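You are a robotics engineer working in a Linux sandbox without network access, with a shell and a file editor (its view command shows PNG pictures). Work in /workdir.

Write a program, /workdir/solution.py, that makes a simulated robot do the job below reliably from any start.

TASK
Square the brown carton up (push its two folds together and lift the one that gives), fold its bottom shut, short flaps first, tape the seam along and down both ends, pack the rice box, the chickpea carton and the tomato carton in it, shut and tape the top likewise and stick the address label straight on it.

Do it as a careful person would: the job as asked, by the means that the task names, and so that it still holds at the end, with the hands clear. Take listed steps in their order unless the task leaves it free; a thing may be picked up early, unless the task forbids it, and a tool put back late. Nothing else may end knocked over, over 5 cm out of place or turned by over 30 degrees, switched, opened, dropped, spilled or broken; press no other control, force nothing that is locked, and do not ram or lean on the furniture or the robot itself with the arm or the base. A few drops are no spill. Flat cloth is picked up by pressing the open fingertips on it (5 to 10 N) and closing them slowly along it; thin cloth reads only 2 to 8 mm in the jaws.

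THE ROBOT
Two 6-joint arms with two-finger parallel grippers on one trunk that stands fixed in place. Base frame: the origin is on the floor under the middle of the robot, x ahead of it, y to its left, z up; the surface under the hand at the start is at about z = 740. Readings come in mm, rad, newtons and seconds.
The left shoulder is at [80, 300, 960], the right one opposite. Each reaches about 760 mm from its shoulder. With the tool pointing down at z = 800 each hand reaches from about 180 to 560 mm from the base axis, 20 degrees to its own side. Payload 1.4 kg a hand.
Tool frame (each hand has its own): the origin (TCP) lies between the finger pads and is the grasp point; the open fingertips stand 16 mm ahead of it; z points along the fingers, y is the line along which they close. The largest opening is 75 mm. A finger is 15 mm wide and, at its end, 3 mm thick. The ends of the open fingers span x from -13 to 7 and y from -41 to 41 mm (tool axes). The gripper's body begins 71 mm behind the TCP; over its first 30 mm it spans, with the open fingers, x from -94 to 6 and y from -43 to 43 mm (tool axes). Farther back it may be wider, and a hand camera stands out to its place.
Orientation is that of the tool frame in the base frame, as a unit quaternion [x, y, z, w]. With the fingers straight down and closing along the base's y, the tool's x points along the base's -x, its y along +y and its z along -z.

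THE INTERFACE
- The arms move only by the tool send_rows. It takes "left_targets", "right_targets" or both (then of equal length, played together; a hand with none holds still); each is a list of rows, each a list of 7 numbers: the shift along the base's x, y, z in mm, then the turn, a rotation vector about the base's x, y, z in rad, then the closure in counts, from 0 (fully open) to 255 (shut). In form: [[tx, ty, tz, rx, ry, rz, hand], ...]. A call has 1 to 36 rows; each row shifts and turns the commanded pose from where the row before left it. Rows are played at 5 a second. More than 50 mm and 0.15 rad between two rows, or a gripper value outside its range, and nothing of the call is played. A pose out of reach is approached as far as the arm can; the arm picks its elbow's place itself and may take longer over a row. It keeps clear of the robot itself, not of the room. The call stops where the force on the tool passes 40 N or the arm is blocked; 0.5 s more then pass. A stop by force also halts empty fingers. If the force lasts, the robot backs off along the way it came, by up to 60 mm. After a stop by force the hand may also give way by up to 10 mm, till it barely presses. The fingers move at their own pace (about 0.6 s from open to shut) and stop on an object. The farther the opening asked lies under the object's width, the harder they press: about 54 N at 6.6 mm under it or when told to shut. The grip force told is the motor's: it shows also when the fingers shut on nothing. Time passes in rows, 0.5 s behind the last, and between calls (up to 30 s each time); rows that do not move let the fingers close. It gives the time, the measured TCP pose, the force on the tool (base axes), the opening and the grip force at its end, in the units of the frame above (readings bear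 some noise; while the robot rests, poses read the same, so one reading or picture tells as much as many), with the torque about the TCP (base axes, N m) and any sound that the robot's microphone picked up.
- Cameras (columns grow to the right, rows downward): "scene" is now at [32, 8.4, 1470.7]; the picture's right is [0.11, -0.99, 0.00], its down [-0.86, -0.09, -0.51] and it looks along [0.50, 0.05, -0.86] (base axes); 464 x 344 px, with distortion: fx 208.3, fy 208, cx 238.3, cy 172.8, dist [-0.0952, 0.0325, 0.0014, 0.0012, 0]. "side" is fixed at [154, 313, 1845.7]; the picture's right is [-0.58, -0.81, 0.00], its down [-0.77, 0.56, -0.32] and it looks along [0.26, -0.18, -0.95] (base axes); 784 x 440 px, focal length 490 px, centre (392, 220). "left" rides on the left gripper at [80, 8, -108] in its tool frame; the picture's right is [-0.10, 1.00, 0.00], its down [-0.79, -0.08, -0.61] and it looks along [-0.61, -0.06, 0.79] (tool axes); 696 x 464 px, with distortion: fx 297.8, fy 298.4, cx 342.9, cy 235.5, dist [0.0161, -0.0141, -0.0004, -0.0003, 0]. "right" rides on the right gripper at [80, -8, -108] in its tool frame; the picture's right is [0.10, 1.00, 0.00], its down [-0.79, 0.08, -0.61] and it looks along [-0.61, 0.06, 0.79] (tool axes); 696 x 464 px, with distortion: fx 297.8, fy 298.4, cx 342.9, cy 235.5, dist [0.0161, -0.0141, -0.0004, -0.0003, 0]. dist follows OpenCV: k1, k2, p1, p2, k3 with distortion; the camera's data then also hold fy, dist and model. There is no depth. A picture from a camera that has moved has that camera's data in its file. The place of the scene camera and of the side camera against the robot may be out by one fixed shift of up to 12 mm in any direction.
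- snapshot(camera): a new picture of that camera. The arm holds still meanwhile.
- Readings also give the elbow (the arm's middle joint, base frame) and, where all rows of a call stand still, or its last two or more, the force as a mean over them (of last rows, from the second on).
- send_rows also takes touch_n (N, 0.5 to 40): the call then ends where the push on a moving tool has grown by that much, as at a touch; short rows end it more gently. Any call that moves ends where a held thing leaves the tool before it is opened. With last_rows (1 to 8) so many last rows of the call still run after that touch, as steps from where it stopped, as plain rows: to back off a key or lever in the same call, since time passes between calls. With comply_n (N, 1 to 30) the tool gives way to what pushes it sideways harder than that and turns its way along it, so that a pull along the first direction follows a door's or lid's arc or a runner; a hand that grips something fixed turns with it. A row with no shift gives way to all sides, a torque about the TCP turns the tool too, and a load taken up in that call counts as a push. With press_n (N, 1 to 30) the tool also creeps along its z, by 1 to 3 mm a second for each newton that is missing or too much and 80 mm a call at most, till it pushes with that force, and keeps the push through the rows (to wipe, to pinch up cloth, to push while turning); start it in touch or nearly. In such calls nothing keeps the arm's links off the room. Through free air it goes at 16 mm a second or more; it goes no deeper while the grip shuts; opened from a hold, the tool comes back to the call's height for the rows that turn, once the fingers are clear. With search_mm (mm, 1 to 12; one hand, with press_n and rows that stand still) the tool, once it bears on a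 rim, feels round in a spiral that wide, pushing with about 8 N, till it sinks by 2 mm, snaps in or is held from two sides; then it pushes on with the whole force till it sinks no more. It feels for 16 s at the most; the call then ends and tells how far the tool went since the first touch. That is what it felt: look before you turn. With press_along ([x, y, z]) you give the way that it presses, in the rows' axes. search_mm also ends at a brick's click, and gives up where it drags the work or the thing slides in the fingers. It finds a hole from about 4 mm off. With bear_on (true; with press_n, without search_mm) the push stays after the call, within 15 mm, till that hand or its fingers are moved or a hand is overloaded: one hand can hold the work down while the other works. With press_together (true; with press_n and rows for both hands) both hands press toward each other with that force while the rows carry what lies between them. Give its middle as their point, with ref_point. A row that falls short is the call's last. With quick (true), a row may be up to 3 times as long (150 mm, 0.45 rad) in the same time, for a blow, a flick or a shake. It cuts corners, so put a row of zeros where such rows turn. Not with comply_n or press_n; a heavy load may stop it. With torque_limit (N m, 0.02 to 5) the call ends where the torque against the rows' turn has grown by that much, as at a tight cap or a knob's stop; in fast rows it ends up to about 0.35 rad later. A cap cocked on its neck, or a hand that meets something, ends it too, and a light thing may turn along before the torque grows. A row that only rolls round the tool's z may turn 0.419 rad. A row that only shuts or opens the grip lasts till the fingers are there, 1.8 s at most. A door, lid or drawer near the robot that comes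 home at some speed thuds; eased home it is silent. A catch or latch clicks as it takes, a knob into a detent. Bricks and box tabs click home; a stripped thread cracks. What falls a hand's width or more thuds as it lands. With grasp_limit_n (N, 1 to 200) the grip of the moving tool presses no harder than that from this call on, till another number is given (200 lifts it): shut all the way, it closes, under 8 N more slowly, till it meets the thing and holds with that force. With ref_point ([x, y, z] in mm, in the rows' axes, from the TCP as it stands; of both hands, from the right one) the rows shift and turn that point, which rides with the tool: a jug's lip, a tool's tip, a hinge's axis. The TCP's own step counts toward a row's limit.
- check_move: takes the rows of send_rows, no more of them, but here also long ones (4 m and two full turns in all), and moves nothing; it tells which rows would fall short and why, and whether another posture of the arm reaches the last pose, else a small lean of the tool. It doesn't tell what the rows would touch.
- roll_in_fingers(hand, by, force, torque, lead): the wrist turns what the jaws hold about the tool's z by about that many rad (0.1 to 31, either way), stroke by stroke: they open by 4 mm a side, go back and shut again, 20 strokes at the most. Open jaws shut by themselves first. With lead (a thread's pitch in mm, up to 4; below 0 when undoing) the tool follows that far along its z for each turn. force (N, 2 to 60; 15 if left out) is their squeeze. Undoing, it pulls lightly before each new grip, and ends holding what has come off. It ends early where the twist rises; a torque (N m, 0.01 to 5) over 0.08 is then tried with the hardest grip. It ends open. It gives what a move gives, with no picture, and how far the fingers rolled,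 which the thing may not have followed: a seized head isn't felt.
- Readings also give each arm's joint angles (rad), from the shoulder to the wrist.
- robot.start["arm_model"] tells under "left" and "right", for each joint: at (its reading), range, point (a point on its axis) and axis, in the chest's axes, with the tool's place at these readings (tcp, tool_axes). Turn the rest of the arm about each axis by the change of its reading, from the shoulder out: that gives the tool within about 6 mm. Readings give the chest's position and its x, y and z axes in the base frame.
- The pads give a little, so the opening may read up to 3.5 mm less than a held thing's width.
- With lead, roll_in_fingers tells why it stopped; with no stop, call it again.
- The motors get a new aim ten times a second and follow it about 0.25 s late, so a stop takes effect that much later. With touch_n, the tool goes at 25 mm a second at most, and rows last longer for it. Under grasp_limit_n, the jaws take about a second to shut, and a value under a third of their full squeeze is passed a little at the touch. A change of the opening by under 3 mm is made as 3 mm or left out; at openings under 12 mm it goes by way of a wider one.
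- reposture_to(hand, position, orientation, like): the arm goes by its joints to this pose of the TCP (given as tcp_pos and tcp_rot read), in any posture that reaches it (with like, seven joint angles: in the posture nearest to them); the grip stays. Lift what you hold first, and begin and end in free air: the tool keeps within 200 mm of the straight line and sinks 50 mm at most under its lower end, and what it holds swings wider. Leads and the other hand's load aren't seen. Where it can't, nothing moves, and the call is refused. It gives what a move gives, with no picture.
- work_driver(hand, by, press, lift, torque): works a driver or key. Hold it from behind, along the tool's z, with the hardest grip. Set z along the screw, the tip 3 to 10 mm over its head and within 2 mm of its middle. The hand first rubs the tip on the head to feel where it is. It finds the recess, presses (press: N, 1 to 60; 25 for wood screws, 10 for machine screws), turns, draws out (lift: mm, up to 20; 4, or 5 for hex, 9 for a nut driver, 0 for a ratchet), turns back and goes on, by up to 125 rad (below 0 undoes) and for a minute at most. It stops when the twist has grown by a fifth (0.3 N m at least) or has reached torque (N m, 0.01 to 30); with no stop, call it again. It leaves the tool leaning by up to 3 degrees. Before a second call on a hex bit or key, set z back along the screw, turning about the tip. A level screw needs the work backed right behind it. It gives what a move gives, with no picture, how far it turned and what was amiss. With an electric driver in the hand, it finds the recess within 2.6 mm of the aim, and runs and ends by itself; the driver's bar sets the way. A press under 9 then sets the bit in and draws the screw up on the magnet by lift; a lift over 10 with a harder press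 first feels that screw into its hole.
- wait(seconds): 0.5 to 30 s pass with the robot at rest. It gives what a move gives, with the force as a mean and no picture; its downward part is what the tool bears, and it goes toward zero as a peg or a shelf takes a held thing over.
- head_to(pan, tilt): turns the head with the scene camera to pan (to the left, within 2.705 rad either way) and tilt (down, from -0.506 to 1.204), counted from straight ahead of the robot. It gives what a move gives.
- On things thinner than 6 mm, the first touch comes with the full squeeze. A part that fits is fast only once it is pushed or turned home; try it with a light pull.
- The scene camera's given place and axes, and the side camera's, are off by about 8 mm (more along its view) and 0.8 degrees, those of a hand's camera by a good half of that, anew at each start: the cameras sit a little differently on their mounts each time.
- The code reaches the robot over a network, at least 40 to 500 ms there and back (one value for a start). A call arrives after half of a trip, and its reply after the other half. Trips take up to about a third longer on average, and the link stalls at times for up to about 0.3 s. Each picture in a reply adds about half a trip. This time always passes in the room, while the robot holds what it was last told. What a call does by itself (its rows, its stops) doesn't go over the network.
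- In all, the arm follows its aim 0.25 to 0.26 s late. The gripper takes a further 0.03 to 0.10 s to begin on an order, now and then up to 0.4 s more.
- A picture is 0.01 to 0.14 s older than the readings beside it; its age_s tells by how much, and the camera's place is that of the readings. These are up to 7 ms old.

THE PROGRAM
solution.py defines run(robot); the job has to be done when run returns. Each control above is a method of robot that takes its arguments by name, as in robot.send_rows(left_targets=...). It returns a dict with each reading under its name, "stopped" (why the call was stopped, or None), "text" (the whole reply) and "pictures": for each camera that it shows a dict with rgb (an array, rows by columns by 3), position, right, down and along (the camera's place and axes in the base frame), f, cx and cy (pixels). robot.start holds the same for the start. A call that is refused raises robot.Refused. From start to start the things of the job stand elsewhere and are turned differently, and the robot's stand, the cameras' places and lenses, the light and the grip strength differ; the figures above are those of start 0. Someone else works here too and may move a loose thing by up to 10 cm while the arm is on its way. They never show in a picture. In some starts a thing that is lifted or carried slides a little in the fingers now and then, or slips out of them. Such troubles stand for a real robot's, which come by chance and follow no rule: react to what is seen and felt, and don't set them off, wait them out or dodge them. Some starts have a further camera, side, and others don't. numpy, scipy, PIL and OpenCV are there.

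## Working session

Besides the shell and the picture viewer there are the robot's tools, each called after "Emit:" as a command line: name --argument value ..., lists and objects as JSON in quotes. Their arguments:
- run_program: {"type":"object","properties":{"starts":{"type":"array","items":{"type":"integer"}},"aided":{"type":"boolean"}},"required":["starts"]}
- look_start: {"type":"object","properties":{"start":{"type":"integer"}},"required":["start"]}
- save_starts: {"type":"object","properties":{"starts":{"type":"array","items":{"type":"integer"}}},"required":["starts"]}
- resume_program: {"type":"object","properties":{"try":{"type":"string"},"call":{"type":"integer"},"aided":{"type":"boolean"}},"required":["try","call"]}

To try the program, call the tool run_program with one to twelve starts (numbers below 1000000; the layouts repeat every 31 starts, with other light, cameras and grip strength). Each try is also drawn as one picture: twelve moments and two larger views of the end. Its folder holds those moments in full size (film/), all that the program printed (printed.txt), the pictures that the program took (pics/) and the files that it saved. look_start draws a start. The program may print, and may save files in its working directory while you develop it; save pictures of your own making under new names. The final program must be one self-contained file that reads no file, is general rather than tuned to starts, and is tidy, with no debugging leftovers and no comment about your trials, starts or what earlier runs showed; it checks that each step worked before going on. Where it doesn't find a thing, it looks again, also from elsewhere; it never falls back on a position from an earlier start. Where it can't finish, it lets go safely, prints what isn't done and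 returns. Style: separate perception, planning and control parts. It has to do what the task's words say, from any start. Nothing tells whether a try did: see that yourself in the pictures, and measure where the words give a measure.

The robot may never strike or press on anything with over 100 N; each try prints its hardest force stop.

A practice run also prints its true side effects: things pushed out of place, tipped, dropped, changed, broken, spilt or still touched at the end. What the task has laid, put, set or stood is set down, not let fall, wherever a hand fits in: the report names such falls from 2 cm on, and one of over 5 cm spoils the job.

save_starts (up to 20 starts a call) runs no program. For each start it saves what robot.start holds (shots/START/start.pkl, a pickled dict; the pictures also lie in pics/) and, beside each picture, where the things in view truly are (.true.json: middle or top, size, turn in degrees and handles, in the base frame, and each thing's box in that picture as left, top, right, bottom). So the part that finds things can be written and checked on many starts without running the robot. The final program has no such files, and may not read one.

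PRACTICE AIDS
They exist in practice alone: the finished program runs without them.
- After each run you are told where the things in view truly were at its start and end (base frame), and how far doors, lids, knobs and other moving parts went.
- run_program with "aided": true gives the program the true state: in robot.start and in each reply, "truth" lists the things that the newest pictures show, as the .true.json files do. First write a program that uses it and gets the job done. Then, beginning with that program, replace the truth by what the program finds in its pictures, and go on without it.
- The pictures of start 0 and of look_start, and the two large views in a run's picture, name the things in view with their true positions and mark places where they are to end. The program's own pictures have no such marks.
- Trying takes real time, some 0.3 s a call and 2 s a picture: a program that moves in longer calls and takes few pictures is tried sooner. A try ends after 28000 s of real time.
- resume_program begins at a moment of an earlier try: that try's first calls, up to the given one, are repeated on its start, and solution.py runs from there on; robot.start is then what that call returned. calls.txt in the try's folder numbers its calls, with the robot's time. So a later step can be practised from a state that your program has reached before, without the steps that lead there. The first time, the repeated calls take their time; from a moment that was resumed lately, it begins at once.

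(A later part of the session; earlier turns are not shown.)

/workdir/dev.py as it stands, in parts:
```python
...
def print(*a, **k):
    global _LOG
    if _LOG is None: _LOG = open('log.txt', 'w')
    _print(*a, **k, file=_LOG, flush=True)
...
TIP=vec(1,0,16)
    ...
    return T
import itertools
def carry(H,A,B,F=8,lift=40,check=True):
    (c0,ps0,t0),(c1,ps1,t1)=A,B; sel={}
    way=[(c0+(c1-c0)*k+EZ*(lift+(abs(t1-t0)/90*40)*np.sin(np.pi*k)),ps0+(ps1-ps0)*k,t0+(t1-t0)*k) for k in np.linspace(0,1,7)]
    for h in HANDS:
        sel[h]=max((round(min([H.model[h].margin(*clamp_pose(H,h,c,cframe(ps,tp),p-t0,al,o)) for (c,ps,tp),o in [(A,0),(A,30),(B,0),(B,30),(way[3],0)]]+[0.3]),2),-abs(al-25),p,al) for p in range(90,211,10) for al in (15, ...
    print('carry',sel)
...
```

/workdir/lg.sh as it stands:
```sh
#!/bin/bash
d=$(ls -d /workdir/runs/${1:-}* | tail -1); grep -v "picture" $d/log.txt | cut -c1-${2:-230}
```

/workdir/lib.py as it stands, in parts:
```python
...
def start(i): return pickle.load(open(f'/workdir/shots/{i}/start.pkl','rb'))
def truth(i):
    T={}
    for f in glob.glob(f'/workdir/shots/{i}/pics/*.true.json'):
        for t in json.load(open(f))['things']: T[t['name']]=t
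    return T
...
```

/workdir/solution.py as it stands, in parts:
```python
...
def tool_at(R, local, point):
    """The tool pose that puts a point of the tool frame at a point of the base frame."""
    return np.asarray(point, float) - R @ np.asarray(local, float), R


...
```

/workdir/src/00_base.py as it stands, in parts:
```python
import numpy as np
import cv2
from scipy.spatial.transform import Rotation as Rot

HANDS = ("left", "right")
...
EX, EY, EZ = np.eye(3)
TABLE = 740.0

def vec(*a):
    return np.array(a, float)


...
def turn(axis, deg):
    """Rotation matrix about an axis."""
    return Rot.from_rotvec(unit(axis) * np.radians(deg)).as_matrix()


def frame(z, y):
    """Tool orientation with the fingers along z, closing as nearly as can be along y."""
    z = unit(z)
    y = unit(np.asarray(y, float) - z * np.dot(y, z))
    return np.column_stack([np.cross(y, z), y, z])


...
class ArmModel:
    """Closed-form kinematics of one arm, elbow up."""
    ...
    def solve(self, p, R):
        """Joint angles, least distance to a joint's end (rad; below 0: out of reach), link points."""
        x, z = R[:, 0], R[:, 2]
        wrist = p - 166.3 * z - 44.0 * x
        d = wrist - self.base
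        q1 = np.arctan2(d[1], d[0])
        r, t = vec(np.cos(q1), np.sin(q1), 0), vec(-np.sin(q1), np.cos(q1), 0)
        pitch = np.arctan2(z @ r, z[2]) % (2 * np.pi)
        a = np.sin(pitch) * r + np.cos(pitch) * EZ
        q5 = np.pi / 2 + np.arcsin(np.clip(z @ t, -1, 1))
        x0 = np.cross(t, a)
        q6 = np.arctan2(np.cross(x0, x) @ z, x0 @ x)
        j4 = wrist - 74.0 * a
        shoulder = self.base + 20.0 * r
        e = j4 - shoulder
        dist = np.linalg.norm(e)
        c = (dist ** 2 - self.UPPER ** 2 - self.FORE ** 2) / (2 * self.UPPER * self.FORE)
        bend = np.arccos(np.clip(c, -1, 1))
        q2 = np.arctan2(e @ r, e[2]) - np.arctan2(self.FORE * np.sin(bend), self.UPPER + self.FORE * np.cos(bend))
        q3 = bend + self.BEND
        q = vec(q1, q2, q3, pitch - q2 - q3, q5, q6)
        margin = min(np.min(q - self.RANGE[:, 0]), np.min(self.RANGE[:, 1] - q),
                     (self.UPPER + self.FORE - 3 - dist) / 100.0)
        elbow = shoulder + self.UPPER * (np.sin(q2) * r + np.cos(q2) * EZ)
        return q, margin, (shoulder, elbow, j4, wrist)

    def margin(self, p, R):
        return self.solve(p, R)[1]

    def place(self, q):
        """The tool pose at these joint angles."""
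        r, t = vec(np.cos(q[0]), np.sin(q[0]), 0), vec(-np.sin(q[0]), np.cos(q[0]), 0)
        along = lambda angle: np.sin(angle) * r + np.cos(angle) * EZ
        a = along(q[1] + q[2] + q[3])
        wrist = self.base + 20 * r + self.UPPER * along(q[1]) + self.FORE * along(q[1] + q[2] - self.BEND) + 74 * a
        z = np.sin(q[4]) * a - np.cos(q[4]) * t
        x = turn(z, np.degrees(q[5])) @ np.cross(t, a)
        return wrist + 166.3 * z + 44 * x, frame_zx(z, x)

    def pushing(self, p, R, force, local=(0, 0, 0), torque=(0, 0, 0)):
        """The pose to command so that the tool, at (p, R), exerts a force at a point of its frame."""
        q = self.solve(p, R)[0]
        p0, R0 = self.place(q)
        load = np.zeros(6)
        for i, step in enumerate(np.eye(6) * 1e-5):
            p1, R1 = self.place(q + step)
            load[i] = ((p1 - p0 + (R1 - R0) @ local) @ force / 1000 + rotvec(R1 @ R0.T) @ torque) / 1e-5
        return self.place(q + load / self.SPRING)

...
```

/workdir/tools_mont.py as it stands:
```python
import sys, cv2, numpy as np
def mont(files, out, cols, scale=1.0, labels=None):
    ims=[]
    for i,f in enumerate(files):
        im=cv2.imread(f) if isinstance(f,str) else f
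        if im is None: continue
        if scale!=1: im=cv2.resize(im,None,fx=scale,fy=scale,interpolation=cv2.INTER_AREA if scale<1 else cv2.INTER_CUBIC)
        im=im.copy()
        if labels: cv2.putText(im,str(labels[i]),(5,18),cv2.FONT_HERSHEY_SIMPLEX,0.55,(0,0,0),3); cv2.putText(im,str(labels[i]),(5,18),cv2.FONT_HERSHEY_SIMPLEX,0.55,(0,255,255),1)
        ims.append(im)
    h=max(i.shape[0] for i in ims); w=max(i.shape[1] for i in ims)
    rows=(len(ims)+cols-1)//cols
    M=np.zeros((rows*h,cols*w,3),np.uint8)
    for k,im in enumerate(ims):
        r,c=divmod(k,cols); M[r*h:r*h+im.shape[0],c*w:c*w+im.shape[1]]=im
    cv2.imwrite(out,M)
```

View /workdir/start0/pics/000_side.png

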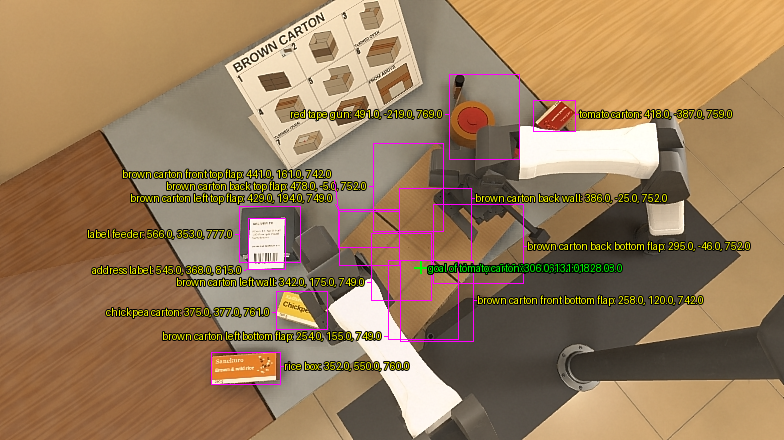

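```bash
cd /workdir; python3 - <<'E'
from lib import *
T=truth(0)
for n,t in T.items(): print(n,{k:v for k,v in t.items() if k not in('name','box')})
import collections
print([ (i,'side' in start(i)['pictures']) for i in range(31)])
E
cat runs/022*/printed.txt | head -40; ls runs/022*; ./lg.sh 022
```

```text
brown carton {'centre': [349.0, 141.0, 742.0], 'size': [240.0, 101.0, 4.0], 'yaw': -77.0, 'tilt': 0, 'foot_top_z': [740.0, 743.0]}
rice box {'centre': [352.0, 550.0, 760.0], 'size': [135.0, 56.0, 40.0], 'yaw': -122.0, 'tilt': 0, 'foot_top_z': [740.0, 780.0]}
brown carton inside {'top': [306.0, 131.0, 828.0], 'size': [228.0, 158.0], 'yaw': -77.0}
chickpea carton {'centre': [375.0, 377.0, 761.0], 'size': [125.0, 56.0, 42.0], 'yaw': -141.0, 'tilt': 0, 'foot_top_z': [740.0, 782.0]}
tomato carton {'centre': [418.0, -387.0, 759.0], 'size': [95.0, 54.0, 38.0], 'yaw': 99.0, 'tilt': 0, 'foot_top_z': [740.0, 778.0]}
address label {'centre': [545.0, 368.0, 815.0], 'size': [76.0, 114.0, 0.0], 'yaw': -123.0, 'tilt': 0, 'foot_top_z': [814.0, 816.0]}
brown carton back bottom flap {'centre': [295.0, -46.0, 752.0], 'handles': [[269.0, -91.0, 752.0]], 'moves': 'turns', 'axis': [0.22, -0.98, 0.0], 'pivot': [337.0, -36.0, 752.0], 'now': 0.0, 'shut_open': [90.0, 0.0]}
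brown carton back wall {'centre': [386.0, -25.0, 752.0], 'moves': 'turns', 'axis': [-0.98, -0.22, 0.0], 'pivot': [413.0, -142.0, 750.0], 'now': 178.0, 'shut_open': [90.0, 0.0]}
brown carton front bottom flap {'centre': [258.0, 120.0, 742.0], 'handles': [[215.0, 150.0, 742.0]], 'moves': 'turns', 'axis': [-0.22, 0.98, 0.0], 'pivot': [300.0, 129.0, 742.0], 'now': 0.0, 'shut_open': [90.0, 0.0]}
brown carton left bottom flap {'centre': [254.0, 155.0, 749.0], 'handles': [[226.0, 121.0, 750.0]], 'moves': 'turns', 'axis': [0.22, -0.98, 0.03], 'pivot': [296.0, 165.0, 749.0], 'now': 0.0, 'shut_open': [90.0, 0.0]}
brown carton left wall {'centre': [342.0, 175.0, 749.0], 'moves': 'turns', 'axis': [-0.98, -0.22, 0.0], 'pivot': [360.0, 92.0, 750.0], 'now': 2.0, 'shut_open': [90.0, 0.0]}
brown carton back top flap {'centre': [478.0, -5.0, 752.0], 'handles': [[512.0, 3.0, 752.0]], 'moves': 'turns', 'axis': [-0.22, 0.98, 0.0], 'pivot': [436.0, -14.0, 752.0], 'now': 0.0, 'shut_open': [90.0, 0.0]}
brown carton left top flap {'centre': [429.0, 194.0, 749.0], 'handles': [[463.0, 202.0, 749.0]], 'moves': 'turns', 'axis': [-0.22, 0.98, -0.03], 'pivot': [387.0, 185.0, 749.0], 'now': 0.0, 'shut_open': [90.0, 0.0]}
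brown carton front top flap {'centre': [441.0, 161.0, 742.0], 'handles': [[475.0, 169.0, 742.0]], 'moves': 'turns', 'axis': [0.22, -0.98, 0.0], 'pivot': [399.0, 152.0, 742.0], 'now': 0.0, 'shut_open': [90.0, 0.0]}
red tape gun {'centre': [491.0, -219.0, 769.0], 'size': [307.0, 125.0, 58.0], 'yaw': 7.0, 'tilt': 0, 'foot_top_z': [740.0, 798.0], 'handles': [[400.0, -247.0, 769.0]]}
label feeder {'centre': [566.0, 353.0, 777.0], 'size': [120.0, 118.0, 75.0], 'yaw': -123.0, 'tilt': 0, 'foot_top_z': [740.0, 815.0]}
[(0, True), (1, True), (2, True), (3, True), (4, True), (5, True), (6, True), (7, True), (8, True), (9, True), (10, True), (11, True), (12, True), (13, True), (14, True), (15, True), (16, True), (17, True), (18, True), (19, True), (20, True), (21, True), (22, True), (23, True), (24, True), (25, True), (26, True), (27, True), (28, True), (29, True), (30, True)]
calls.txt
film
film.png
log.txt
p089_left.jpg
p089_left.pkl
p090_right.jpg
p090_right.pkl
p092_side.jpg
p092_side.pkl
p093_left.jpg
p093_left.pkl
p094_right.jpg
p094_right.pkl
p096_side.jpg
p096_side.pkl
p097_left.jpg
p097_left.pkl
p098_right.jpg
p098_right.pkl
p100_side.jpg
p100_side.pkl
p101_left.jpg
p101_left.pkl
p102_right.jpg
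p102_right.pkl
p104_side.jpg
p104_side.pkl
p105_left.jpg
p105_left.pkl
p106_right.jpg
p106_right.pkl
p108_side.jpg
p108_side.pkl
p109_left.jpg
p109_left.pkl
p110_right.jpg
p110_right.pkl
pics
printed.txt
reads.pkl
solution.py
 91 t121.2 | l [460 133 911] e[5.4 1.6 -2.5] r[1 -1 1] F[0 8 0] o75.0 | r [478 -121 911] e[8.4 -6.8 -5.8] r[-2 -1 -2] F[1 -7 -1] o74.7 
      18 tips [471.5 120.8 904.8] [ 490.7 -113.4  901. ] [('l', [474.0, 124.0, 903.0], 102.3), ('r', [479.0, -115.0, 856.0], 102.3)] [-0.06, -0.18, 0.1] [-0.13, 0.01, 0.0]
 95 t123.8 | l [459 133 917] e[1.3 -0.7 -4.8] r[0 0 1] F[-1 1 -1] o75.0 | r [476 -122 917] e[2.1 -2.4 -1.8] r[0 0 0] F[-1 -1 1] o74.7 
      21 tips [465.9 118.2 907.7] [ 482.1 -109.1  910.6] [('l', [462.0, 119.0, 913.0], 110.0), ('r', [474.0, -109.0, 829.0], 110.0)] [0.05, -0.03, -0.05] [-0.13, -0.02, 0.02]
 99 t126.3 | l [458 133 922] e[1.4 -1.8 -3.8] r[1 0 1] F[1 2 0] o75.0 | r [475 -122 922] e[0.5 -1. -0.1] r[0 0 0] F[-2 -2 1] o74.7 
      24 tips [464.8 117.  913.6] [ 478.6 -108.   917.2] [('l', [471.0, 118.0, 906.0], 112.6), ('r', [472.0, -113.0, 828.0], 112.6)] [0.04, -0.05, 0.03] [-0.08, 0.0, 0.05]
103 t128.8 | l [457 133 927] e[1.2 -0.7 -3.2] r[1 0 1] F[0 2 -2] o75.0 | r [473 -122 927] e[-0.2 -0.8 -0.6] r[0 -1 0] F[0 -1 -1] o74.7 
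      27 tips [463.5 117.9 918.8] [ 476.2 -108.   921.4] [('l', [470.0, 118.0, 904.0], 112.2), ('r', [472.0, -113.0, 828.0], 112.2)] [0.07, -0.02, -0.02] [-0.01, -0.03, 0.04]
107 t131.3 | l [456 133 931] e[0.9 -0.7 -2.1] r[1 0 1] F[0 1 -2] o75.0 | r [472 -123 931] e[-0.6 -0.5 -0.4] r[0 0 0] F[1 -1 0] o74.7 
      30 tips [462.  117.8 924.1] [ 474.  -108.   925.8] [('l', [469.0, 118.0, 903.0], 112.0), ('r', [472.0, -114.0, 828.0], 112.0)] [0.04, -0.02, -0.02] [0.0, 0.03, 0.08]
```

```bash
cd /workdir; for r in 011 013 015 016; do echo "=== $r"; awk '/^def run\(robot\)/{f=1} f' runs/$r*/solution.py; done; ./lg.sh 013 200; ./lg.sh 015 200
```

```text
=== 011
def run(robot):
    H=Hands(robot)
    T={t['name']:t for t in robot.start['truth']}
    c=np.array(T['brown carton']['centre']); c[2]=740; yaw=T['brown carton']['yaw']
    a=-turn(EZ,yaw)[:,0]; b=np.cross(a,EZ)
    g=T['red tape gun']; Rg=turn(EZ,g['yaw']); pg=np.array(g['centre'])+Rg@vec(-80,-17,-3); Rr=frame(-EZ,Rg[:,1])
    k=T['chickpea carton']; pk=np.array(k['centre'])+EZ*2; Rk=turn(turn(EZ,k['yaw'])[:,1],-10)@frame(-EZ,turn(EZ,k['yaw'])[:,1])
    H.travel({'left':(pk+EZ*100,Rk),'right':(pg+EZ*100,Rr)})
    H.play({'left':[(pk,Rk)],'right':[(pg,Rr)]},speed=100)
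    H.set_opening('left',0); H.set_opening('right',0)
    H.play({'left':[(pk,Rk)],'right':[(pg,Rr)]},rest=4)
    dk=vec(10,260,0); dg=vec(50,-75,0)
    H.play({'left':[(pk+EZ*70,Rk),(pk+EZ*70+dk,turn(EZ,40)@Rk),(pk+dk,turn(EZ,40)@Rk)],'right':[(pg+EZ*40,Rr),(pg+EZ*40+dg,Rr),(pg+dg,Rr)]},speed=150)
    H.set_opening('left',75); H.set_opening('right',75)
    H.play({h:[H.aim[h]] for h in HANDS},rest=3)
    H.play({h:[(H.aim[h][0]+EZ*90,None)] for h in HANDS})
    RL=turn(b,-45)@turn(a,-15)@frame(-EZ,a); RR=turn(b,45)@frame(-EZ,a)
    tl=vec(1,0,16); tr=tl
    H.set_opening('left',0); H.set_opening('right',0)
    pl=c+a*135; pr=c-a*304
    H.travel({'left':tool_at(RL,tl,pl+EZ*110),'right':tool_at(RR,tr,pr+EZ*110)})
    H.play({'left':[tool_at(RL,tl,pl+EZ*20)],'right':[tool_at(RR,tr,pr+EZ*20)]},rest=1)
    for h in HANDS:
        H.shift(h,-EZ*35,touch_n=5)
    H.play({'left':[(H.aim['left'][0]+EZ*1,None)],'right':[(H.aim['right'][0]+EZ*8,None)]},rest=1)
    H.picture('left'); H.picture('right'); H.picture('scene')
    for i in range(7):
        H.play({'left':[(H.aim['left'][0]-a*(14 if i==0 else 8),None)],'right':[(H.aim['right'][0]+a*(24 if i==0 else 8),None)]},speed=30,rest=2)
        carton_state(H)
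        if i in (1,4,6): H.picture('left'); H.picture('right')
=== 013
def run(robot):
    H=resume(robot,'011',11)
    c=vec(470,98,740); yaw=-111
    a=-turn(EZ,yaw)[:,0]; b=np.cross(a,EZ); TIP=vec(1,0,16)
    L,Rr=H.model['left'],H.model['right']
    tip=lambda h:H.pose(h)[0]+H.pose(h)[1]@TIP
    RL,RR=H.aim['left'][1],H.aim['right'][1]
    zl,zr=tip('left')[2]-1.6,tip('right')[2]-1
    H.play({'left':[(H.aim['left'][0]-a*14-EZ,None)],'right':[(H.aim['right'][0]+a*24,None)]},speed=30,rest=1)
    A,C=tip('left'),tip('right'); A[2]=zl; C[2]=zr; print(A,C,np.linalg.norm(A-C))
    def step(th,F,**k):
        t=np.radians(th); Ct=C+a*170*(1-np.cos(t))+EZ*(170*np.sin(t)-6)
        d=unit(A-Ct)
        R2=turn(b,min(th,30)*0.5)@RR
        ok=H.play({'left':[L.pushing(*tool_at(RL,TIP,A),-a*F*np.cos(t)-EZ*2,TIP)],'right':[Rr.pushing(*tool_at(R2,TIP,Ct),unit(d+a*np.cos(t)-EZ*np.sin(t))*F,TIP)]},speed=50,rest=1)
        print('   th',th,'F',F,'tips',tip('left')-A,tip('right')-Ct); T=carton_state(H); return T['brown carton left wall']['now']
    for th,F in ((3,5),(5,8),(8,10),(12,12),(16,14),(20,16)):
        w=step(th,F)
        if w>6: break
    for th in (30,45,60,75,90):
        step(th,4)
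        if th in (45,90): H.picture('scene')
    H.picture('right')
=== 015
def run(robot):
    H=resume(robot,'013',32)
    c=vec(470,98,740); yaw=-111
    a=-turn(EZ,yaw)[:,0]; b=np.cross(a,EZ); TIP=vec(1,0,16)
    Rr=H.model['right']
    tip=lambda h:H.pose(h)[0]+H.pose(h)[1]@TIP
    D=tip('right')-EZ*170; R0=H.pose('right')[1]
    H.shift('left',a*40+EZ*60); H.travel({'left':(vec(300,480,950),frame(vec(0.2,0.1,-1),EY))})
    def step(th,F,back=0):
        t=np.radians(th); r=-a*np.cos(t)+EZ*np.sin(t); R=turn(b,-min(th-90,30)*0.5)@R0
        H.play({'right':[Rr.pushing(*tool_at(R,TIP,D+r*(170+back)),-r*F,TIP)]},speed=60,rest=1); print('   th',th); carton_state(H)
    for th in (100,110,120,130,140): step(th,3)
    H.picture('scene')
    for th in (130,120,110,100): step(th,1)
    H.shift('right',-a*15+EZ*15,speed=30); carton_state(H)
    for i in range(3): H.shift('right',-a*20,speed=30); carton_state(H)
    H.picture('scene')
=== 016
def run(robot):
    H=resume(robot,'015',60); M=H.model['right']
    c0,R0=vec(541,-340,769),turn(EZ,-6); gn=gun_grasp(0,10,-80,-3); gf=gun_grasp(1,0,-45)
    H.set_opening('right',55)
    H.shift('right',vec(0,-60,0))
    P=on(c0,R0,gn); H.travel({'right':up(P,110)}); H.play({'right':[P]},speed=100); H.grip('right',0,rest=4)
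    c1,R1=vec(450,-265,769),turn(EZ,90); Q=on(c1,R1,gn)
    H.play({'right':[up(P,70),up(Q,70),up(Q,0)]},speed=120); H.grip('right',55,rest=3); H.shift('right',EZ*110)
    H.picture('side'); t=DEV['last_truth']['red tape gun']; print(t)
    if 'dry' not in os.getcwd(): c1,R1=np.array(t['centre']),turn(EZ,t['yaw'])
    P=on(c1,R1,gf); H.travel({'right':up(P,110)}); H.picture('right'); H.play({'right':[P]},speed=100); H.grip('right',0,rest=4)
    H.shift('right',EZ*110,speed=120); gun_err(H,gf)
    T=EY; P0=vec(620,-330,752)
    H.travel({'right':gun_tool(P0+EZ*80,T,-90,gf)}); gun_err(H,gf)
    H.play({'right':[gun_tool(P0+EZ*20,T,-90,gf)]}); H.picture('scene')
 12 t 26.8 | l [512 220 750] e[1.2 3.8 0.4] r[0 -1 0] F[2 5 2] o0.0 | r [368 -172 761] e[-1. -5.6 -3.4] r[-2 0 0] F[-2 -3 1] o0.0 
[512.5 212.5 739.1] [ 369.7 -166.7  748.8] 405.3316511892391
 13 t 28.0 | l [507 217 753] e[4.5 6.4 -2.3] r[2 -2 0] F[3 3 1] o0.0 | r [370 -173 768] e[-1. -6.9 -5.9] r[-3 0 0] F[0 -4 0] o0.0 
   th 3 F 5 tips [-1.9 -0.6  0.2] [ 2.6 -2.1 -0.3]
     bbf=0 btf=0 bw=178 fbf=0 ftf=0 lbf=0 ltf=0 lw=2 rbf=0 | inside [430 117 832] y-110 t | 
 15 t 29.6 | l [503 212 757] e[8.2 11. -6.4] r[3 -3 -1] F[2 5 1] o0.0 | r [372 -170 777] e[-2.1 -9.6 -9.6] r[-4 1 -1] F[-1 -5 0] o0.0 
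   th 5 F 8 tips [-2.3 -1.6  0.2] [ 3.1 -2.5 -1. ]
     bbf=0 btf=0 bw=178 fbf=0 ftf=0 lbf=0 ltf=0 lw=2 rbf=0 | inside [431 118 834] y-110 t | 
 17 t 31.2 | l [501 208 760] e[10.8 14.1 -9. ] r[4 -4 -1] F[1 8 1] o0.0 | r [373 -169 787] e[-1.5 -10.4 -11.1] r[-5 1 -1] F[-3 -7 0] o0.0 
   th 8 F 10 tips [-2.2 -2.   0.3] [ 4.2 -2.6 -1.4]
     bbf=0 btf=0 bw=178 fbf=0 ftf=0 lbf=0 ltf=0 lw=2 rbf=0 | inside [432 120 836] y-110 t | 
 19 t 33.1 | l [498 205 762] e[13.  16.9 -11.5] r[5 -5 -1] F[5 10 3] o0.0 | r [373 -167 798] e[-3. -11.3 -13.1] r[-5 1 -1] F[-4 -9 0] o0.0 
   th 12 F 12 tips [-2.3 -2.5  0.6] [ 2.8 -3.4 -3.4]
     bbf=0 btf=0 bw=178 fbf=0 ftf=0 lbf=0 ltf=0 lw=2 rbf=0 | inside [432 123 839] y-110 t | 
 21 t 35.0 | l [496 202 765] e[15.  19.3 -14.1] r[5 -6 -1] F[3 11 1] o0.0 | r [374 -165 809] e[-3.4 -10.9 -14.3] r[-6 1 -1] F[-3 -9 -1] o0.0 
   th 16 F 14 tips [-2.4 -3.2  0.6] [ 2.4 -3.5 -5.3]
     bbf=0 btf=0 bw=168 fbf=0 ftf=0 lbf=0 ltf=0 lw=11 rbf=0 | inside [431 119 834] y-110 t | 
 23 t 37.0 | l [509 220 751] e[3.2 4.5 -0.7] r[1 -1 0] F[2 4 2] o0.0 | r [375 -158 836] e[0.2 -6.2 -8.6] r[-3 0 -1] F[0 -5 -1] o0.0 
   th 30 F 4 tips [-1.2  0.4 -0.3] [ 1.5 -6.  -9.2]
     bbf=0 btf=0 bw=153 fbf=0 ftf=0 lbf=0 ltf=0 lw=26 rbf=0 | inside [430 118 831] y-110 t | 
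 25 t 39.4 | l [510 221 750] e[2.4 3.8 -0.1] r[1 -1 0] F[0 3 2] o0.0 | r [385 -134 869] e[0.1 -2.2 0.4] r[0 0 0] F[-2 -7 3] o0.0 
   th 45 F 4 tips [-1.   1.  -0.6] [ 1.4 -2.4 -1.4]
     bbf=0 btf=0 bw=135 fbf=0 ftf=0 lbf=0 ltf=0 lw=44 rbf=0 | inside [430 118 831] y-110 t | 
 28 t 42.3 | l [511 223 749] e[1.8 2.8 1.3] r[0 -1 0] F[0 3 2] o0.0 | r [397 -101 894] e[0.3 0.6 6. ] r[1 0 1] F[-2 -6 5] o0.0 
   th 60 F 4 tips [-0.5  1.6 -0.3] [ 1.1 -0.1  2.7]
     bbf=0 btf=0 bw=119 fbf=0 ftf=0 lbf=0 ltf=0 lw=60 rbf=0 rtf=0 | inside [431 119 831] y-110 t | 
 30 t 44.7 | l [513 225 747] e[0.9 1.5 2.3] r[0 0 0] F[-1 1 2] o0.0 | r [411 -64 909] e[0.9 4.5 10.8] r[2 -1 1] F[-1 -3 6] o0.0 
   th 75 F 4 tips [ 0.   2.1 -0.5] [1.1 3.1 5.6]
     bbf=0 btf=0 bw=104 fbf=0 ftf=0 lbf=0 ltf=0 lw=75 rbf=0 rtf=0 | inside [431 119 831] y-110 t | 
 32 t 47.2 | l [514 227 746] e[-0.2 -0.3 3.5] r[0 0 0] F[2 2 3] o0.0 | r [426 -24 913] e[0.7 5.1 14.6] r[3 -2 2] F[-1 -1 7] o0.0 
   th 90 F 4 tips [ 0.5  2.3 -0.7] [-0.1  2.8  7.2]
     btf=0 bw=89 fbf=0 ftf=0 lbf=0 ltf=0 lw=90 rbf=0 rtf=0 rw=90 | inside [431 118 831] y-110 t | 
 33 t 48.4 | l [528 264 806] e[-1.5 0.  0.8] r[0 0 0] F[-3 -1 1] o0.0 
 34 t 51.6 | l [300 480 950] e[-2. -1.  0.2] r[0 0 0] F[1 1 0] o0.0 
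 35 t 53.2 | r [435  5 917] e[1.4 3.9 11.1] r[2 -1 1] F[-2 -1 4] o0.0 
   th 100
     bbf=0 btf=0 bw=80 fbf=0 lbf=0 ltf=0 lw=99 rbf=0 rtf=0 rw=99 | inside [431 120 828] y-110 t | 
 37 t 55.2 | r [445 31 910] e[2.9 4.4 12.7] r[2 -2 1] F[-1 0 4] o0.0 
   th 110
     bbf=0 btf=0 bw=71 fbf=0 ftf=0 ltf=0 lw=109 rbf=0 rtf=0 rw=109 | inside [431 120 828] y-110 t | 
 39 t 57.3 | r [454 56 898] e[4.7 8.3 12.7] r[3 -2 1] F[0 1 4] o0.0 
   th 120
     bbf=0 btf=0 bw=60 fbf=0 ftf=0 ltf=0 lw=119 rbf=0 rtf=0 rw=119 | inside [431 120 828] y-110 t | 
 41 t 59.4 | r [463 78 881] e[4.7 7.2 12.5] r[2 -2 1] F[0 1 3] o0.0 
   th 130
     bbf=0 btf=0 bw=49 fbf=0 ftf=0 ltf=0 lw=130 rbf=0 rtf=0 rw=130 | inside [430 116 828] y-109 t | 
 43 t 61.5 | r [470 98 860] e[3.8 9.5 22.9] r[4 -2 1] F[-1 -4 12] o0.0 
   th 140
     bbf=0 btf=0 bw=45 fbf=0 ftf=0 ltf=0 lw=135 rbf=0 rtf=0 rw=135 | inside [435 126 828] y-109 t | 
 46 t 63.9 | r [466 83 888] e[3.1 4.8 4.7] r[1 -1 1] F[1 2 1] o0.0 
   th 130
     bbf=0 btf=0 bw=47 fbf=0 ftf=0 ltf=0 lw=132 rbf=0 rtf=0 rw=132 | inside [428 115 828] y-108 t | 
 48 t 66.0 | r [457 61 905] e[3.1 3. 5. ] r[1 -1 0] F[1 2 3] o0.0 
   th 120
     bbf=0 btf=0 bw=58 fbf=0 ftf=0 ltf=0 lw=121 rbf=0 rtf=0 rw=121 | inside [427 114 828] y-108 t | 
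 50 t 68.0 | r [447 35 916] e[3.6 2.4 4.5] r[1 -1 0] F[1 0 3] o0.0 
   th 110
     bbf=0 btf=0 bw=68 fbf=0 ftf=0 ltf=0 lw=112 rbf=0 rtf=0 rw=112 | inside [427 114 828] y-108 t | 
 52 t 70.1 | r [437  8 923] e[3.9 1.8 5.3] r[0 -1 0] F[2 1 2] o0.0 
   th 100
     bbf=0 btf=0 bw=78 fbf=0 lbf=0 ltf=0 lw=101 rbf=0 rtf=0 rw=101 | inside [427 114 828] y-108 t | 
 54 t 72.1 | r [432 -6 938] e[2.2 -1.2 -1.9] r[-1 0 0] F[2 0 0] o0.0 
     bbf=0 btf=0 bw=92 fbf=0 lbf=0 ltf=0 lw=87 rbf=0 rtf=0 rw=87 | inside [427 114 828] y-108 t | 
 56 t 74.2 | r [424 -25 938] e[3. -0.4 -2.1] r[-1 0 0] F[-1 0 -1] o0.0 
     bbf=0 btf=0 bw=94 fbf=0 lbf=0 ltf=0 lw=85 rbf=0 rtf=0 rw=85 | inside [427 114 828] y-108 t | 
 58 t 76.2 | r [417 -43 938] e[2.9 -0.5 -2.3] r[-1 0 0] F[1 0 -1] o0.0 
     bbf=0 btf=0 bw=94 fbf=0 lbf=0 ltf=0 lw=85 rbf=0 rtf=0 rw=85 | inside [427 114 828] y-108 t | 
 60 t 78.2 | r [410 -62 938] e[3.2 -0.8 -2.7] r[-1 0 0] F[1 0 0] o0.0 
     bbf=0 btf=0 bw=94 fbf=0 lbf=0 ltf=0 lw=85 rbf=0 rtf=0 rw=85 | inside [427 114 828] y-108 t | 
```

```bash
cd /workdir; python3 - <<'E'
from lib import *
for i in range(31):
    T=truth(i); f=lambda n:('%4d %4d %4d'%(*T[n]['centre'][:2],T[n]['yaw'])) if n in T else '   ?    ?    ?'
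    print('%2d'%i,'|'.join(f(n) for n in('brown carton','chickpea carton','rice box','address label','red tape gun','tomato carton')))
E
nproc; free -g | head -2
```

```text
 0  349  141  -77| 375  377 -141| 352  550 -122| 545  368 -123| 491 -219    7| 418 -387   99
 1  352  139  -68| 274  347   90| 414  442  145| 552  356 -106| 515 -240   -9| 396 -405  -32
 2  475  154  -92| 364  338 -162| 379  538  -77| 528  469  -87| 466 -206    2| 433 -401  -43
 3  481  167  -76| 455  362   11| 457  514 -101| 583  406  -94| 514 -251    2| 554 -406  161
 4  465  107  -90| 453  309  -15| 395  490   48| 570  358  -90| 494 -277    0| 433 -404  -91
 5  442   -9  -84| 429  188 -163| 426  395  -98| 659  227  -99|   ?    ?    ?| 405 -550  141
 6  447  113  -77| 458  344   64| 458  475   -9| 680  339 -105|   ?    ?    ?| 505 -454   26
 7  425   41  -62| 382  233   11| 390  379   98| 583  266  -81| 543 -302   -1| 361 -480  -93
 8  524  119  -90| 489  337  -74| 455  478   22| 649  341  -67| 552 -242   -4| 451 -393  164
 9  501   55  -85| 510  291 -141| 412  443 -109| 689  317 -101| 583 -340   12| 519 -503 -177
10  368   50  -87| 351  266  180| 384  401 -133| 538  325  -73| 421 -304   -7| 395 -460  -93
11  470   98 -111| 451  305  -19| 381  443 -113| 592  394  -65| 493 -269   -7| 362 -436 -179
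12  454   13  -95| 449  214   -7| 439  341 -151| 608  245 -110| 483 -352    6| 359 -538 -109
13  517   27  -90| 527  207  175| 477  326  -51| 734  218  -55| 584 -359  -11| 520 -559  117
14  457  103  -86| 366  315   -6| 414  457   92| 542  345  -61|   ?    ?    ?| 452 -457  -31
15  518  178  -82| 414  358   -6| 374  452 -170| 584  454 -101| 522 -190    8| 511 -324 -173
16  364   56  -79| 459  298  107| 329  274 -136| 577  229 -101| 443 -368   -2| 357 -562   72
17  431    8  -93| 378  179   -3| 438  331    9| 618  220  -95| 471 -356   12| 423 -521 -170
18  407  -79  -65| 462  138    8| 382  315   99| 504  272  -89| 503 -429    1| 414 -560  146
19  465    7  -90| 410  175   12| 364  353  -29| 570  258  -90| 494 -377    0| 390 -547 -129
20  498  -26  -85| 424  209  163| 381  338    3| 658  221  -88| 556 -405    7| 335 -531  114
21  475   42  -95| 481  252    6| 429  337  175| 635  267 -123| 471 -345  -13| 356 -520   80
22  506   90  -83| 478  285   11| 521  387 -166| 674  339  -94| 517 -261  -14| 485 -436 -102
23  438    2  -90| 414  197   -1| 480  380  -14| 639  257 -129|   ?    ?    ?| 440 -492  -17
24  442   89  -84| 384  294   23| 411  440  -60| 606  314  -94| 542 -264   -5| 401 -453   43
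25  415   57  -90| 383  301   18| 338  437   72| 520  308  -90| 444 -327    0| 363 -470 -106
26  423   56  -82| 351  290  156| 349  397  175| 564  332  -73| 408 -299    2| 335 -463 -138
27  445   70  -96| 436  277 -101| 494  433  -75| 571  268 -101| 500 -306   -1| 357 -454 -117
28  483  121  -84| 430  322    8| 471  448 -110| 669  275  -60|   ?    ?    ?| 459 -484   90
29    ?    ?    ?| 492  279 -161| 481  478  -51| 620  358  -90| 544 -277    0| 499 -459  177
30  406  -41  -91| 488  154  158| 463  277  -21| 629  171  -93| 481 -393  -11| 375 -556  -50
2
               total        used        free      shared  buff/cache   available
Mem:               3           0           3           0           0           3
```

```bash
cd /workdir; cp -r src src_old; python3 - <<'E'
import re
s=open('src/00_base.py').read()
a=s.index('    def place(self, q):'); b=s.index('    def pushing(')
s=s[:a]+'''    def links(self, q):
        """Tool position and orientation, elbow, fourth joint and wrist at joint angles (any leading shape)."""
        q = np.moveaxis(np.asarray(q, float), -1, 0)[..., None]
        r, t = np.cos(q[0]) * EX + np.sin(q[0]) * EY, np.cos(q[0]) * EY - np.sin(q[0]) * EX
        along = lambda angle: np.sin(angle) * r + np.cos(angle) * EZ
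        elbow = self.base + 20 * r + self.UPPER * along(q[1])
        j4 = elbow + self.FORE * along(q[1] + q[2] - self.BEND)
        a, b = along(q[1] + q[2] + q[3]), along(q[1] + q[2] + q[3] + np.pi / 2)
        wrist = j4 + 74 * a
        z, c = np.sin(q[4]) * a - np.cos(q[4]) * t, np.cos(q[4]) * a + np.sin(q[4]) * t
        x, y = np.cos(q[5]) * b + np.sin(q[5]) * c, np.cos(q[5]) * c - np.sin(q[5]) * b
        return wrist + 166.3 * z + 44 * x, np.stack([x, y, z], -1), elbow, j4, wrist

    def place(self, q):
        """The tool pose at these joint angles."""
        return self.links(q)[:2]

    def joints(self, pose):
        return np.clip(self.solve(*pose[:2])[0], self.RANGE[:, 0], self.RANGE[:, 1])

    def pushing(self, p, R, loads):
        """The pose to command so that the soft arm, at (p, R), exerts forces at points of the tool frame."""
        if not loads:
            return p, R
        q = self.solve(p, R)[0]
        ps, Rs = self.place(q + np.vstack([np.zeros(6), np.eye(6) * 1e-5]))
        torque = np.zeros(6)
        for force, local in loads:
            points = ps + Rs @ np.asarray(local, float)
            torque += (points[1:] - points[0]) @ force / 1e-2
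        p1, R1 = self.place(q + torque / self.SPRING)
        return p + p1 - ps[0], R1 @ Rs[0].T @ R
'''
s=s.replace('''        elbow = shoulder + self.UPPER * (np.sin(q2) * r + np.cos(q2) * EZ)
        return q, margin, (shoulder, elbow, j4, wrist)''','''        return q, margin''').replace('Joint angles, least distance to a joint\'s end (rad; below 0: out of reach), link points.','Joint angles, and the least distance to a joint\'s end (rad; below 0: out of reach).')
s=s.replace('''        wrist = p - 166.3''','''        wrist = p - 166.3''').replace('x0 = np.cross(t, a)','x0 = np.cos(pitch) * r - np.sin(pitch) * EZ').replace('q6 = np.arctan2(np.cross(x0, x) @ z, x0 @ x)','q6 = np.arctan2(-x0 @ R[:, 1], x0 @ x)')
s=s.replace('''import numpy as np
import cv2
''','''import itertools

import cv2
import numpy as np
from scipy.sparse.csgraph import dijkstra
''')
open('src/00_base.py','w').write(s)
E
cat > src/10_shapes.py <<'E'


# ---------------------------------------------------------------- planning: shapes and clearance

class Box:
    """An oriented box; axes is a rotation matrix or a heading in degrees."""

    def __init__(self, centre, size, axes=0.0):
        self.centre, self.half = np.array(centre, float), np.array(size, float) / 2
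        self.axes = turn(EZ, axes) if np.isscalar(axes) else axes

    @property
    def pose(self):
        return self.centre, self.axes

    def distance(self, points):
        d = np.abs((points - self.centre) @ self.axes) - self.half
        return np.linalg.norm(np.maximum(d, 0), axis=-1) + np.minimum(d.max(-1), 0)

    def corners(self):
        return self.centre + (np.array(list(itertools.product((-1, 1), repeat=3))) * self.half) @ self.axes.T

    def moved(self, pose):
        """This box, given in the frame of a pose, in the base frame."""
        return Box(pose[0] + pose[1] @ self.centre, 2 * self.half, pose[1] @ self.axes)

    def spheres(self):
        """Rows of centre and radius that fill the box."""
        r = np.clip(self.half.min(), 10, 22)
        spans = [np.linspace(-max(h - r, 0), max(h - r, 0), int(np.ceil(h / r))) for h in self.half]
        centres = self.centre + np.array(list(itertools.product(*spans))) @ self.axes.T
        return np.column_stack([centres, np.full(len(centres), r * 1.1)])


def compose(pose, local):
    return pose[0] + pose[1] @ local[0], pose[1] @ local[1]


def inverse(pose):
    return -pose[1].T @ pose[0], pose[1].T


def raised(pose, height):
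    return pose[0] + EZ * height, pose[1]


def tool_at(R, point, local=TIP):
    """The tool pose that puts a point of the tool frame at a point of the base frame."""
    return np.asarray(point, float) - R @ np.asarray(local, float), R


def heading(direction):
    return np.degrees(np.arctan2(direction[1], direction[0]))


# Spheres (x, y, z, radius) in the tool frame; a finger's y counts outward from its pad.
FINGER = np.array([[1, 1.5, 14, 2], [-7, 2, 8, 2.5], [1, 4, 2, 5], [-15, 3, -3, 4], [-2, 7, -12, 8],
                   [-22, 6, -14, 7], [-5, 11, -28, 11], [-26, 11, -30, 11], [-46, 9, -33, 10], [-66, 9, -43, 10],
                   [-84, 9, -47, 9], [-6, 13, -45, 12], [-30, 13, -46, 12], [-55, 13, -48, 11]], float)
PALM = np.array([[x, y, -65, 13] for x in (-7, -32, -56, -81) for y in (-30, 0, 30)]
                + [[-44, 0, z, 29] for z in (-95, -120, -145, -166)] + [[-80, 0, -88, 17]]
                + [[x, 0, -116, 9] for x in (0, 20, 40, 60)] + [[85, 0, -113, 19]], float)
NOTHING = np.zeros((0, 4))
ARM = {h: ArmModel(h) for h in HANDS}


def arm_spheres(hand, q, opening, held=NOTHING):
    """Spheres that fill a hand, what it holds, its wrist and forearm, at joint angles (any leading shape)."""
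    p, R, elbow, j4, wrist = ARM[hand].links(q)
    outer = FINGER + vec(0, opening / 2, 0, 0)
    local = np.vstack([outer, outer * vec(1, -1, 1, 1), PALM, held])
    across = np.cross(EZ, wrist - ARM[hand].base)
    back = np.cross((wrist - j4) / 74, across / np.linalg.norm(across, axis=-1, keepdims=True))
    links = [wrist + 45 * back, wrist + 68 * back, (wrist + j4) / 2 + 35 * back] + \
            [j4 + (elbow - j4) * k for k in np.linspace(0, 1, 6)]
    centres = np.concatenate([p[..., None, :] + local[:, :3] @ np.swapaxes(R, -1, -2), np.stack(links, -2)], -2)
    radii = np.concatenate([local[:, 3], [33, 33, 30, 42, 42, 42, 42, 45, 48]])
    return np.concatenate([centres, np.broadcast_to(radii[:, None], centres.shape[:-1] + (1,))], -1)


def spheres_at(hand, poses, opening, held=NOTHING):
    return arm_spheres(hand, [ARM[hand].joints(pose) for pose in poses], opening, held)


def reach(hand, poses):
    """The least joint margin over these poses."""
    return min(ARM[hand].margin(*pose[:2]) for pose in poses)


def clearance(spheres, boxes):
    return min([np.min(b.distance(spheres[..., :3]) - spheres[..., 3]) for b in boxes] + [1e3])


def gap_between(one, other):
    """Least gap between two sets of spheres, for each leading index."""
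    d = np.linalg.norm(one[..., :, None, :3] - other[..., None, :, :3], axis=-1)
    return np.min(d - one[..., :, None, 3] - other[..., None, :, 3], axis=(-1, -2))


def route(hand, start, end, opening, held, boxes, other, room=40.0):
    """Joint angles from start to end that keep clear of the boxes and of the other arm's spheres."""
    def gaps(q):
        s = arm_spheres(hand, q, opening, held)
        return np.stack([np.min(b.distance(s[..., :3]) - s[..., 3], -1) for b in boxes] + [gap_between(s, other)], -1)

    def line(a, b):
        return np.linspace(a, b, int(np.abs(b - a).max() / 0.07) + 2)

    limits, ends = ARM[hand].RANGE, np.array([start, end])
    at_ends = gaps(ends) - 2

    def free(q):
        away = np.abs(q[:, None] - ends).max(-1)[..., None] * 60
        return np.all(gaps(q) >= np.minimum(room, np.min(at_ends + away, 1)), -1)

    if free(line(start, end)).all():
        return line(start, end)[1:]
    rng = np.random.default_rng(0)
    around = start + (end - start) * rng.choice([0, 0.5, 1], (420, 1))
    nodes = around + rng.normal(size=(420, 6)) * vec(0.6, 0.6, 0.6, 1, 0.7, 0.7) * rng.uniform(0.1, 1, (420, 1))
    nodes = np.clip(nodes, limits[:, 0] + 0.12, limits[:, 1] - 0.12)
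    nodes = np.vstack([ends, nodes[free(nodes)]])
    cost = np.linalg.norm((nodes[:, None] - nodes) * vec(1, 1, 1, 0.6, 0.5, 0.3), axis=-1) ** 1.2 + 0.15
    passed = set()
    for _ in range(600):
        before, path = dijkstra(cost, indices=1, return_predecessors=True)[1], [0]
        if before[0] < 0:
            break
        while path[-1] != 1:
            path.append(before[path[-1]])
        for edge in zip(path, path[1:]):
            if edge not in passed and not free(line(nodes[edge[0]], nodes[edge[1]])).all():
                cost[edge] = cost[edge[::-1]] = 0
                break
            passed.add(edge)
        else:
            return np.vstack([line(nodes[i], nodes[j])[1:] for i, j in zip(path, path[1:])])
    return route(hand, start, end, opening, held, boxes, other, room - 15) if room > 20 else None
E
sed -i 's/^TABLE = 740.0/TABLE = 740.0\nTIP = np.array([1.0, 0.0, 16.0])  # the fingertips in the tool frame/' src/00_base.py
python3 - <<'E'
from lib import *
import time
old={}; exec(open('src_old/00_base.py').read(),old)
m=ArmModel('left'); o=old['ArmModel']('left')
rng=np.random.default_rng(1)
for k in range(3):
    q=rng.uniform(m.RANGE[:,0],m.RANGE[:,1])*0.5+vec(0,0,.8,0,.8,0); p,R=m.place(q); p2,R2=o.place(q)
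    print(np.abs(p-p2).max(),np.abs(R-R2).max(),np.abs(m.solve(p,R)[0]-q).max(), m.pushing(p,R,[(vec(3,4,5),TIP)])[0]-o.pushing(p,R,vec(3,4,5),TIP)[0])
t=time.time(); 
for i in range(1000): m.solve(p,R)
print(time.time()-t)
D=frame(-EZ,EY); t=time.time()
r=route('left',m.joints((vec(400,420,800),D)),m.joints((vec(380,40,800),D)),75,NOTHING,[Box([800,0,640],[1100,2000,200]),Box([450,230,830],[200,150,180])],spheres_at('right',[(vec(300,-400,950),D)],75)[0])
print(time.time()-t,len(r)); print(m.place(r)[0][::3].astype(int).tolist())
E
```

```text
0.0 2.220446049250313e-16 8.881784197001252e-16 [ 0. -0.  0.]
0.0 1.1102230246251565e-16 2.220446049250313e-16 [-0. -0.  0.]
0.0 1.1102230246251565e-16 5.551115123125783e-17 [ 0. -0.  0.]
0.04390597343444824
0.9592781066894531 29
[[407, 420, 816], [426, 420, 869], [439, 417, 925], [444, 413, 981], [467, 352, 998], [485, 255, 996], [480, 155, 996], [450, 58, 997], [425, 24, 928], [393, 33, 829]]
```

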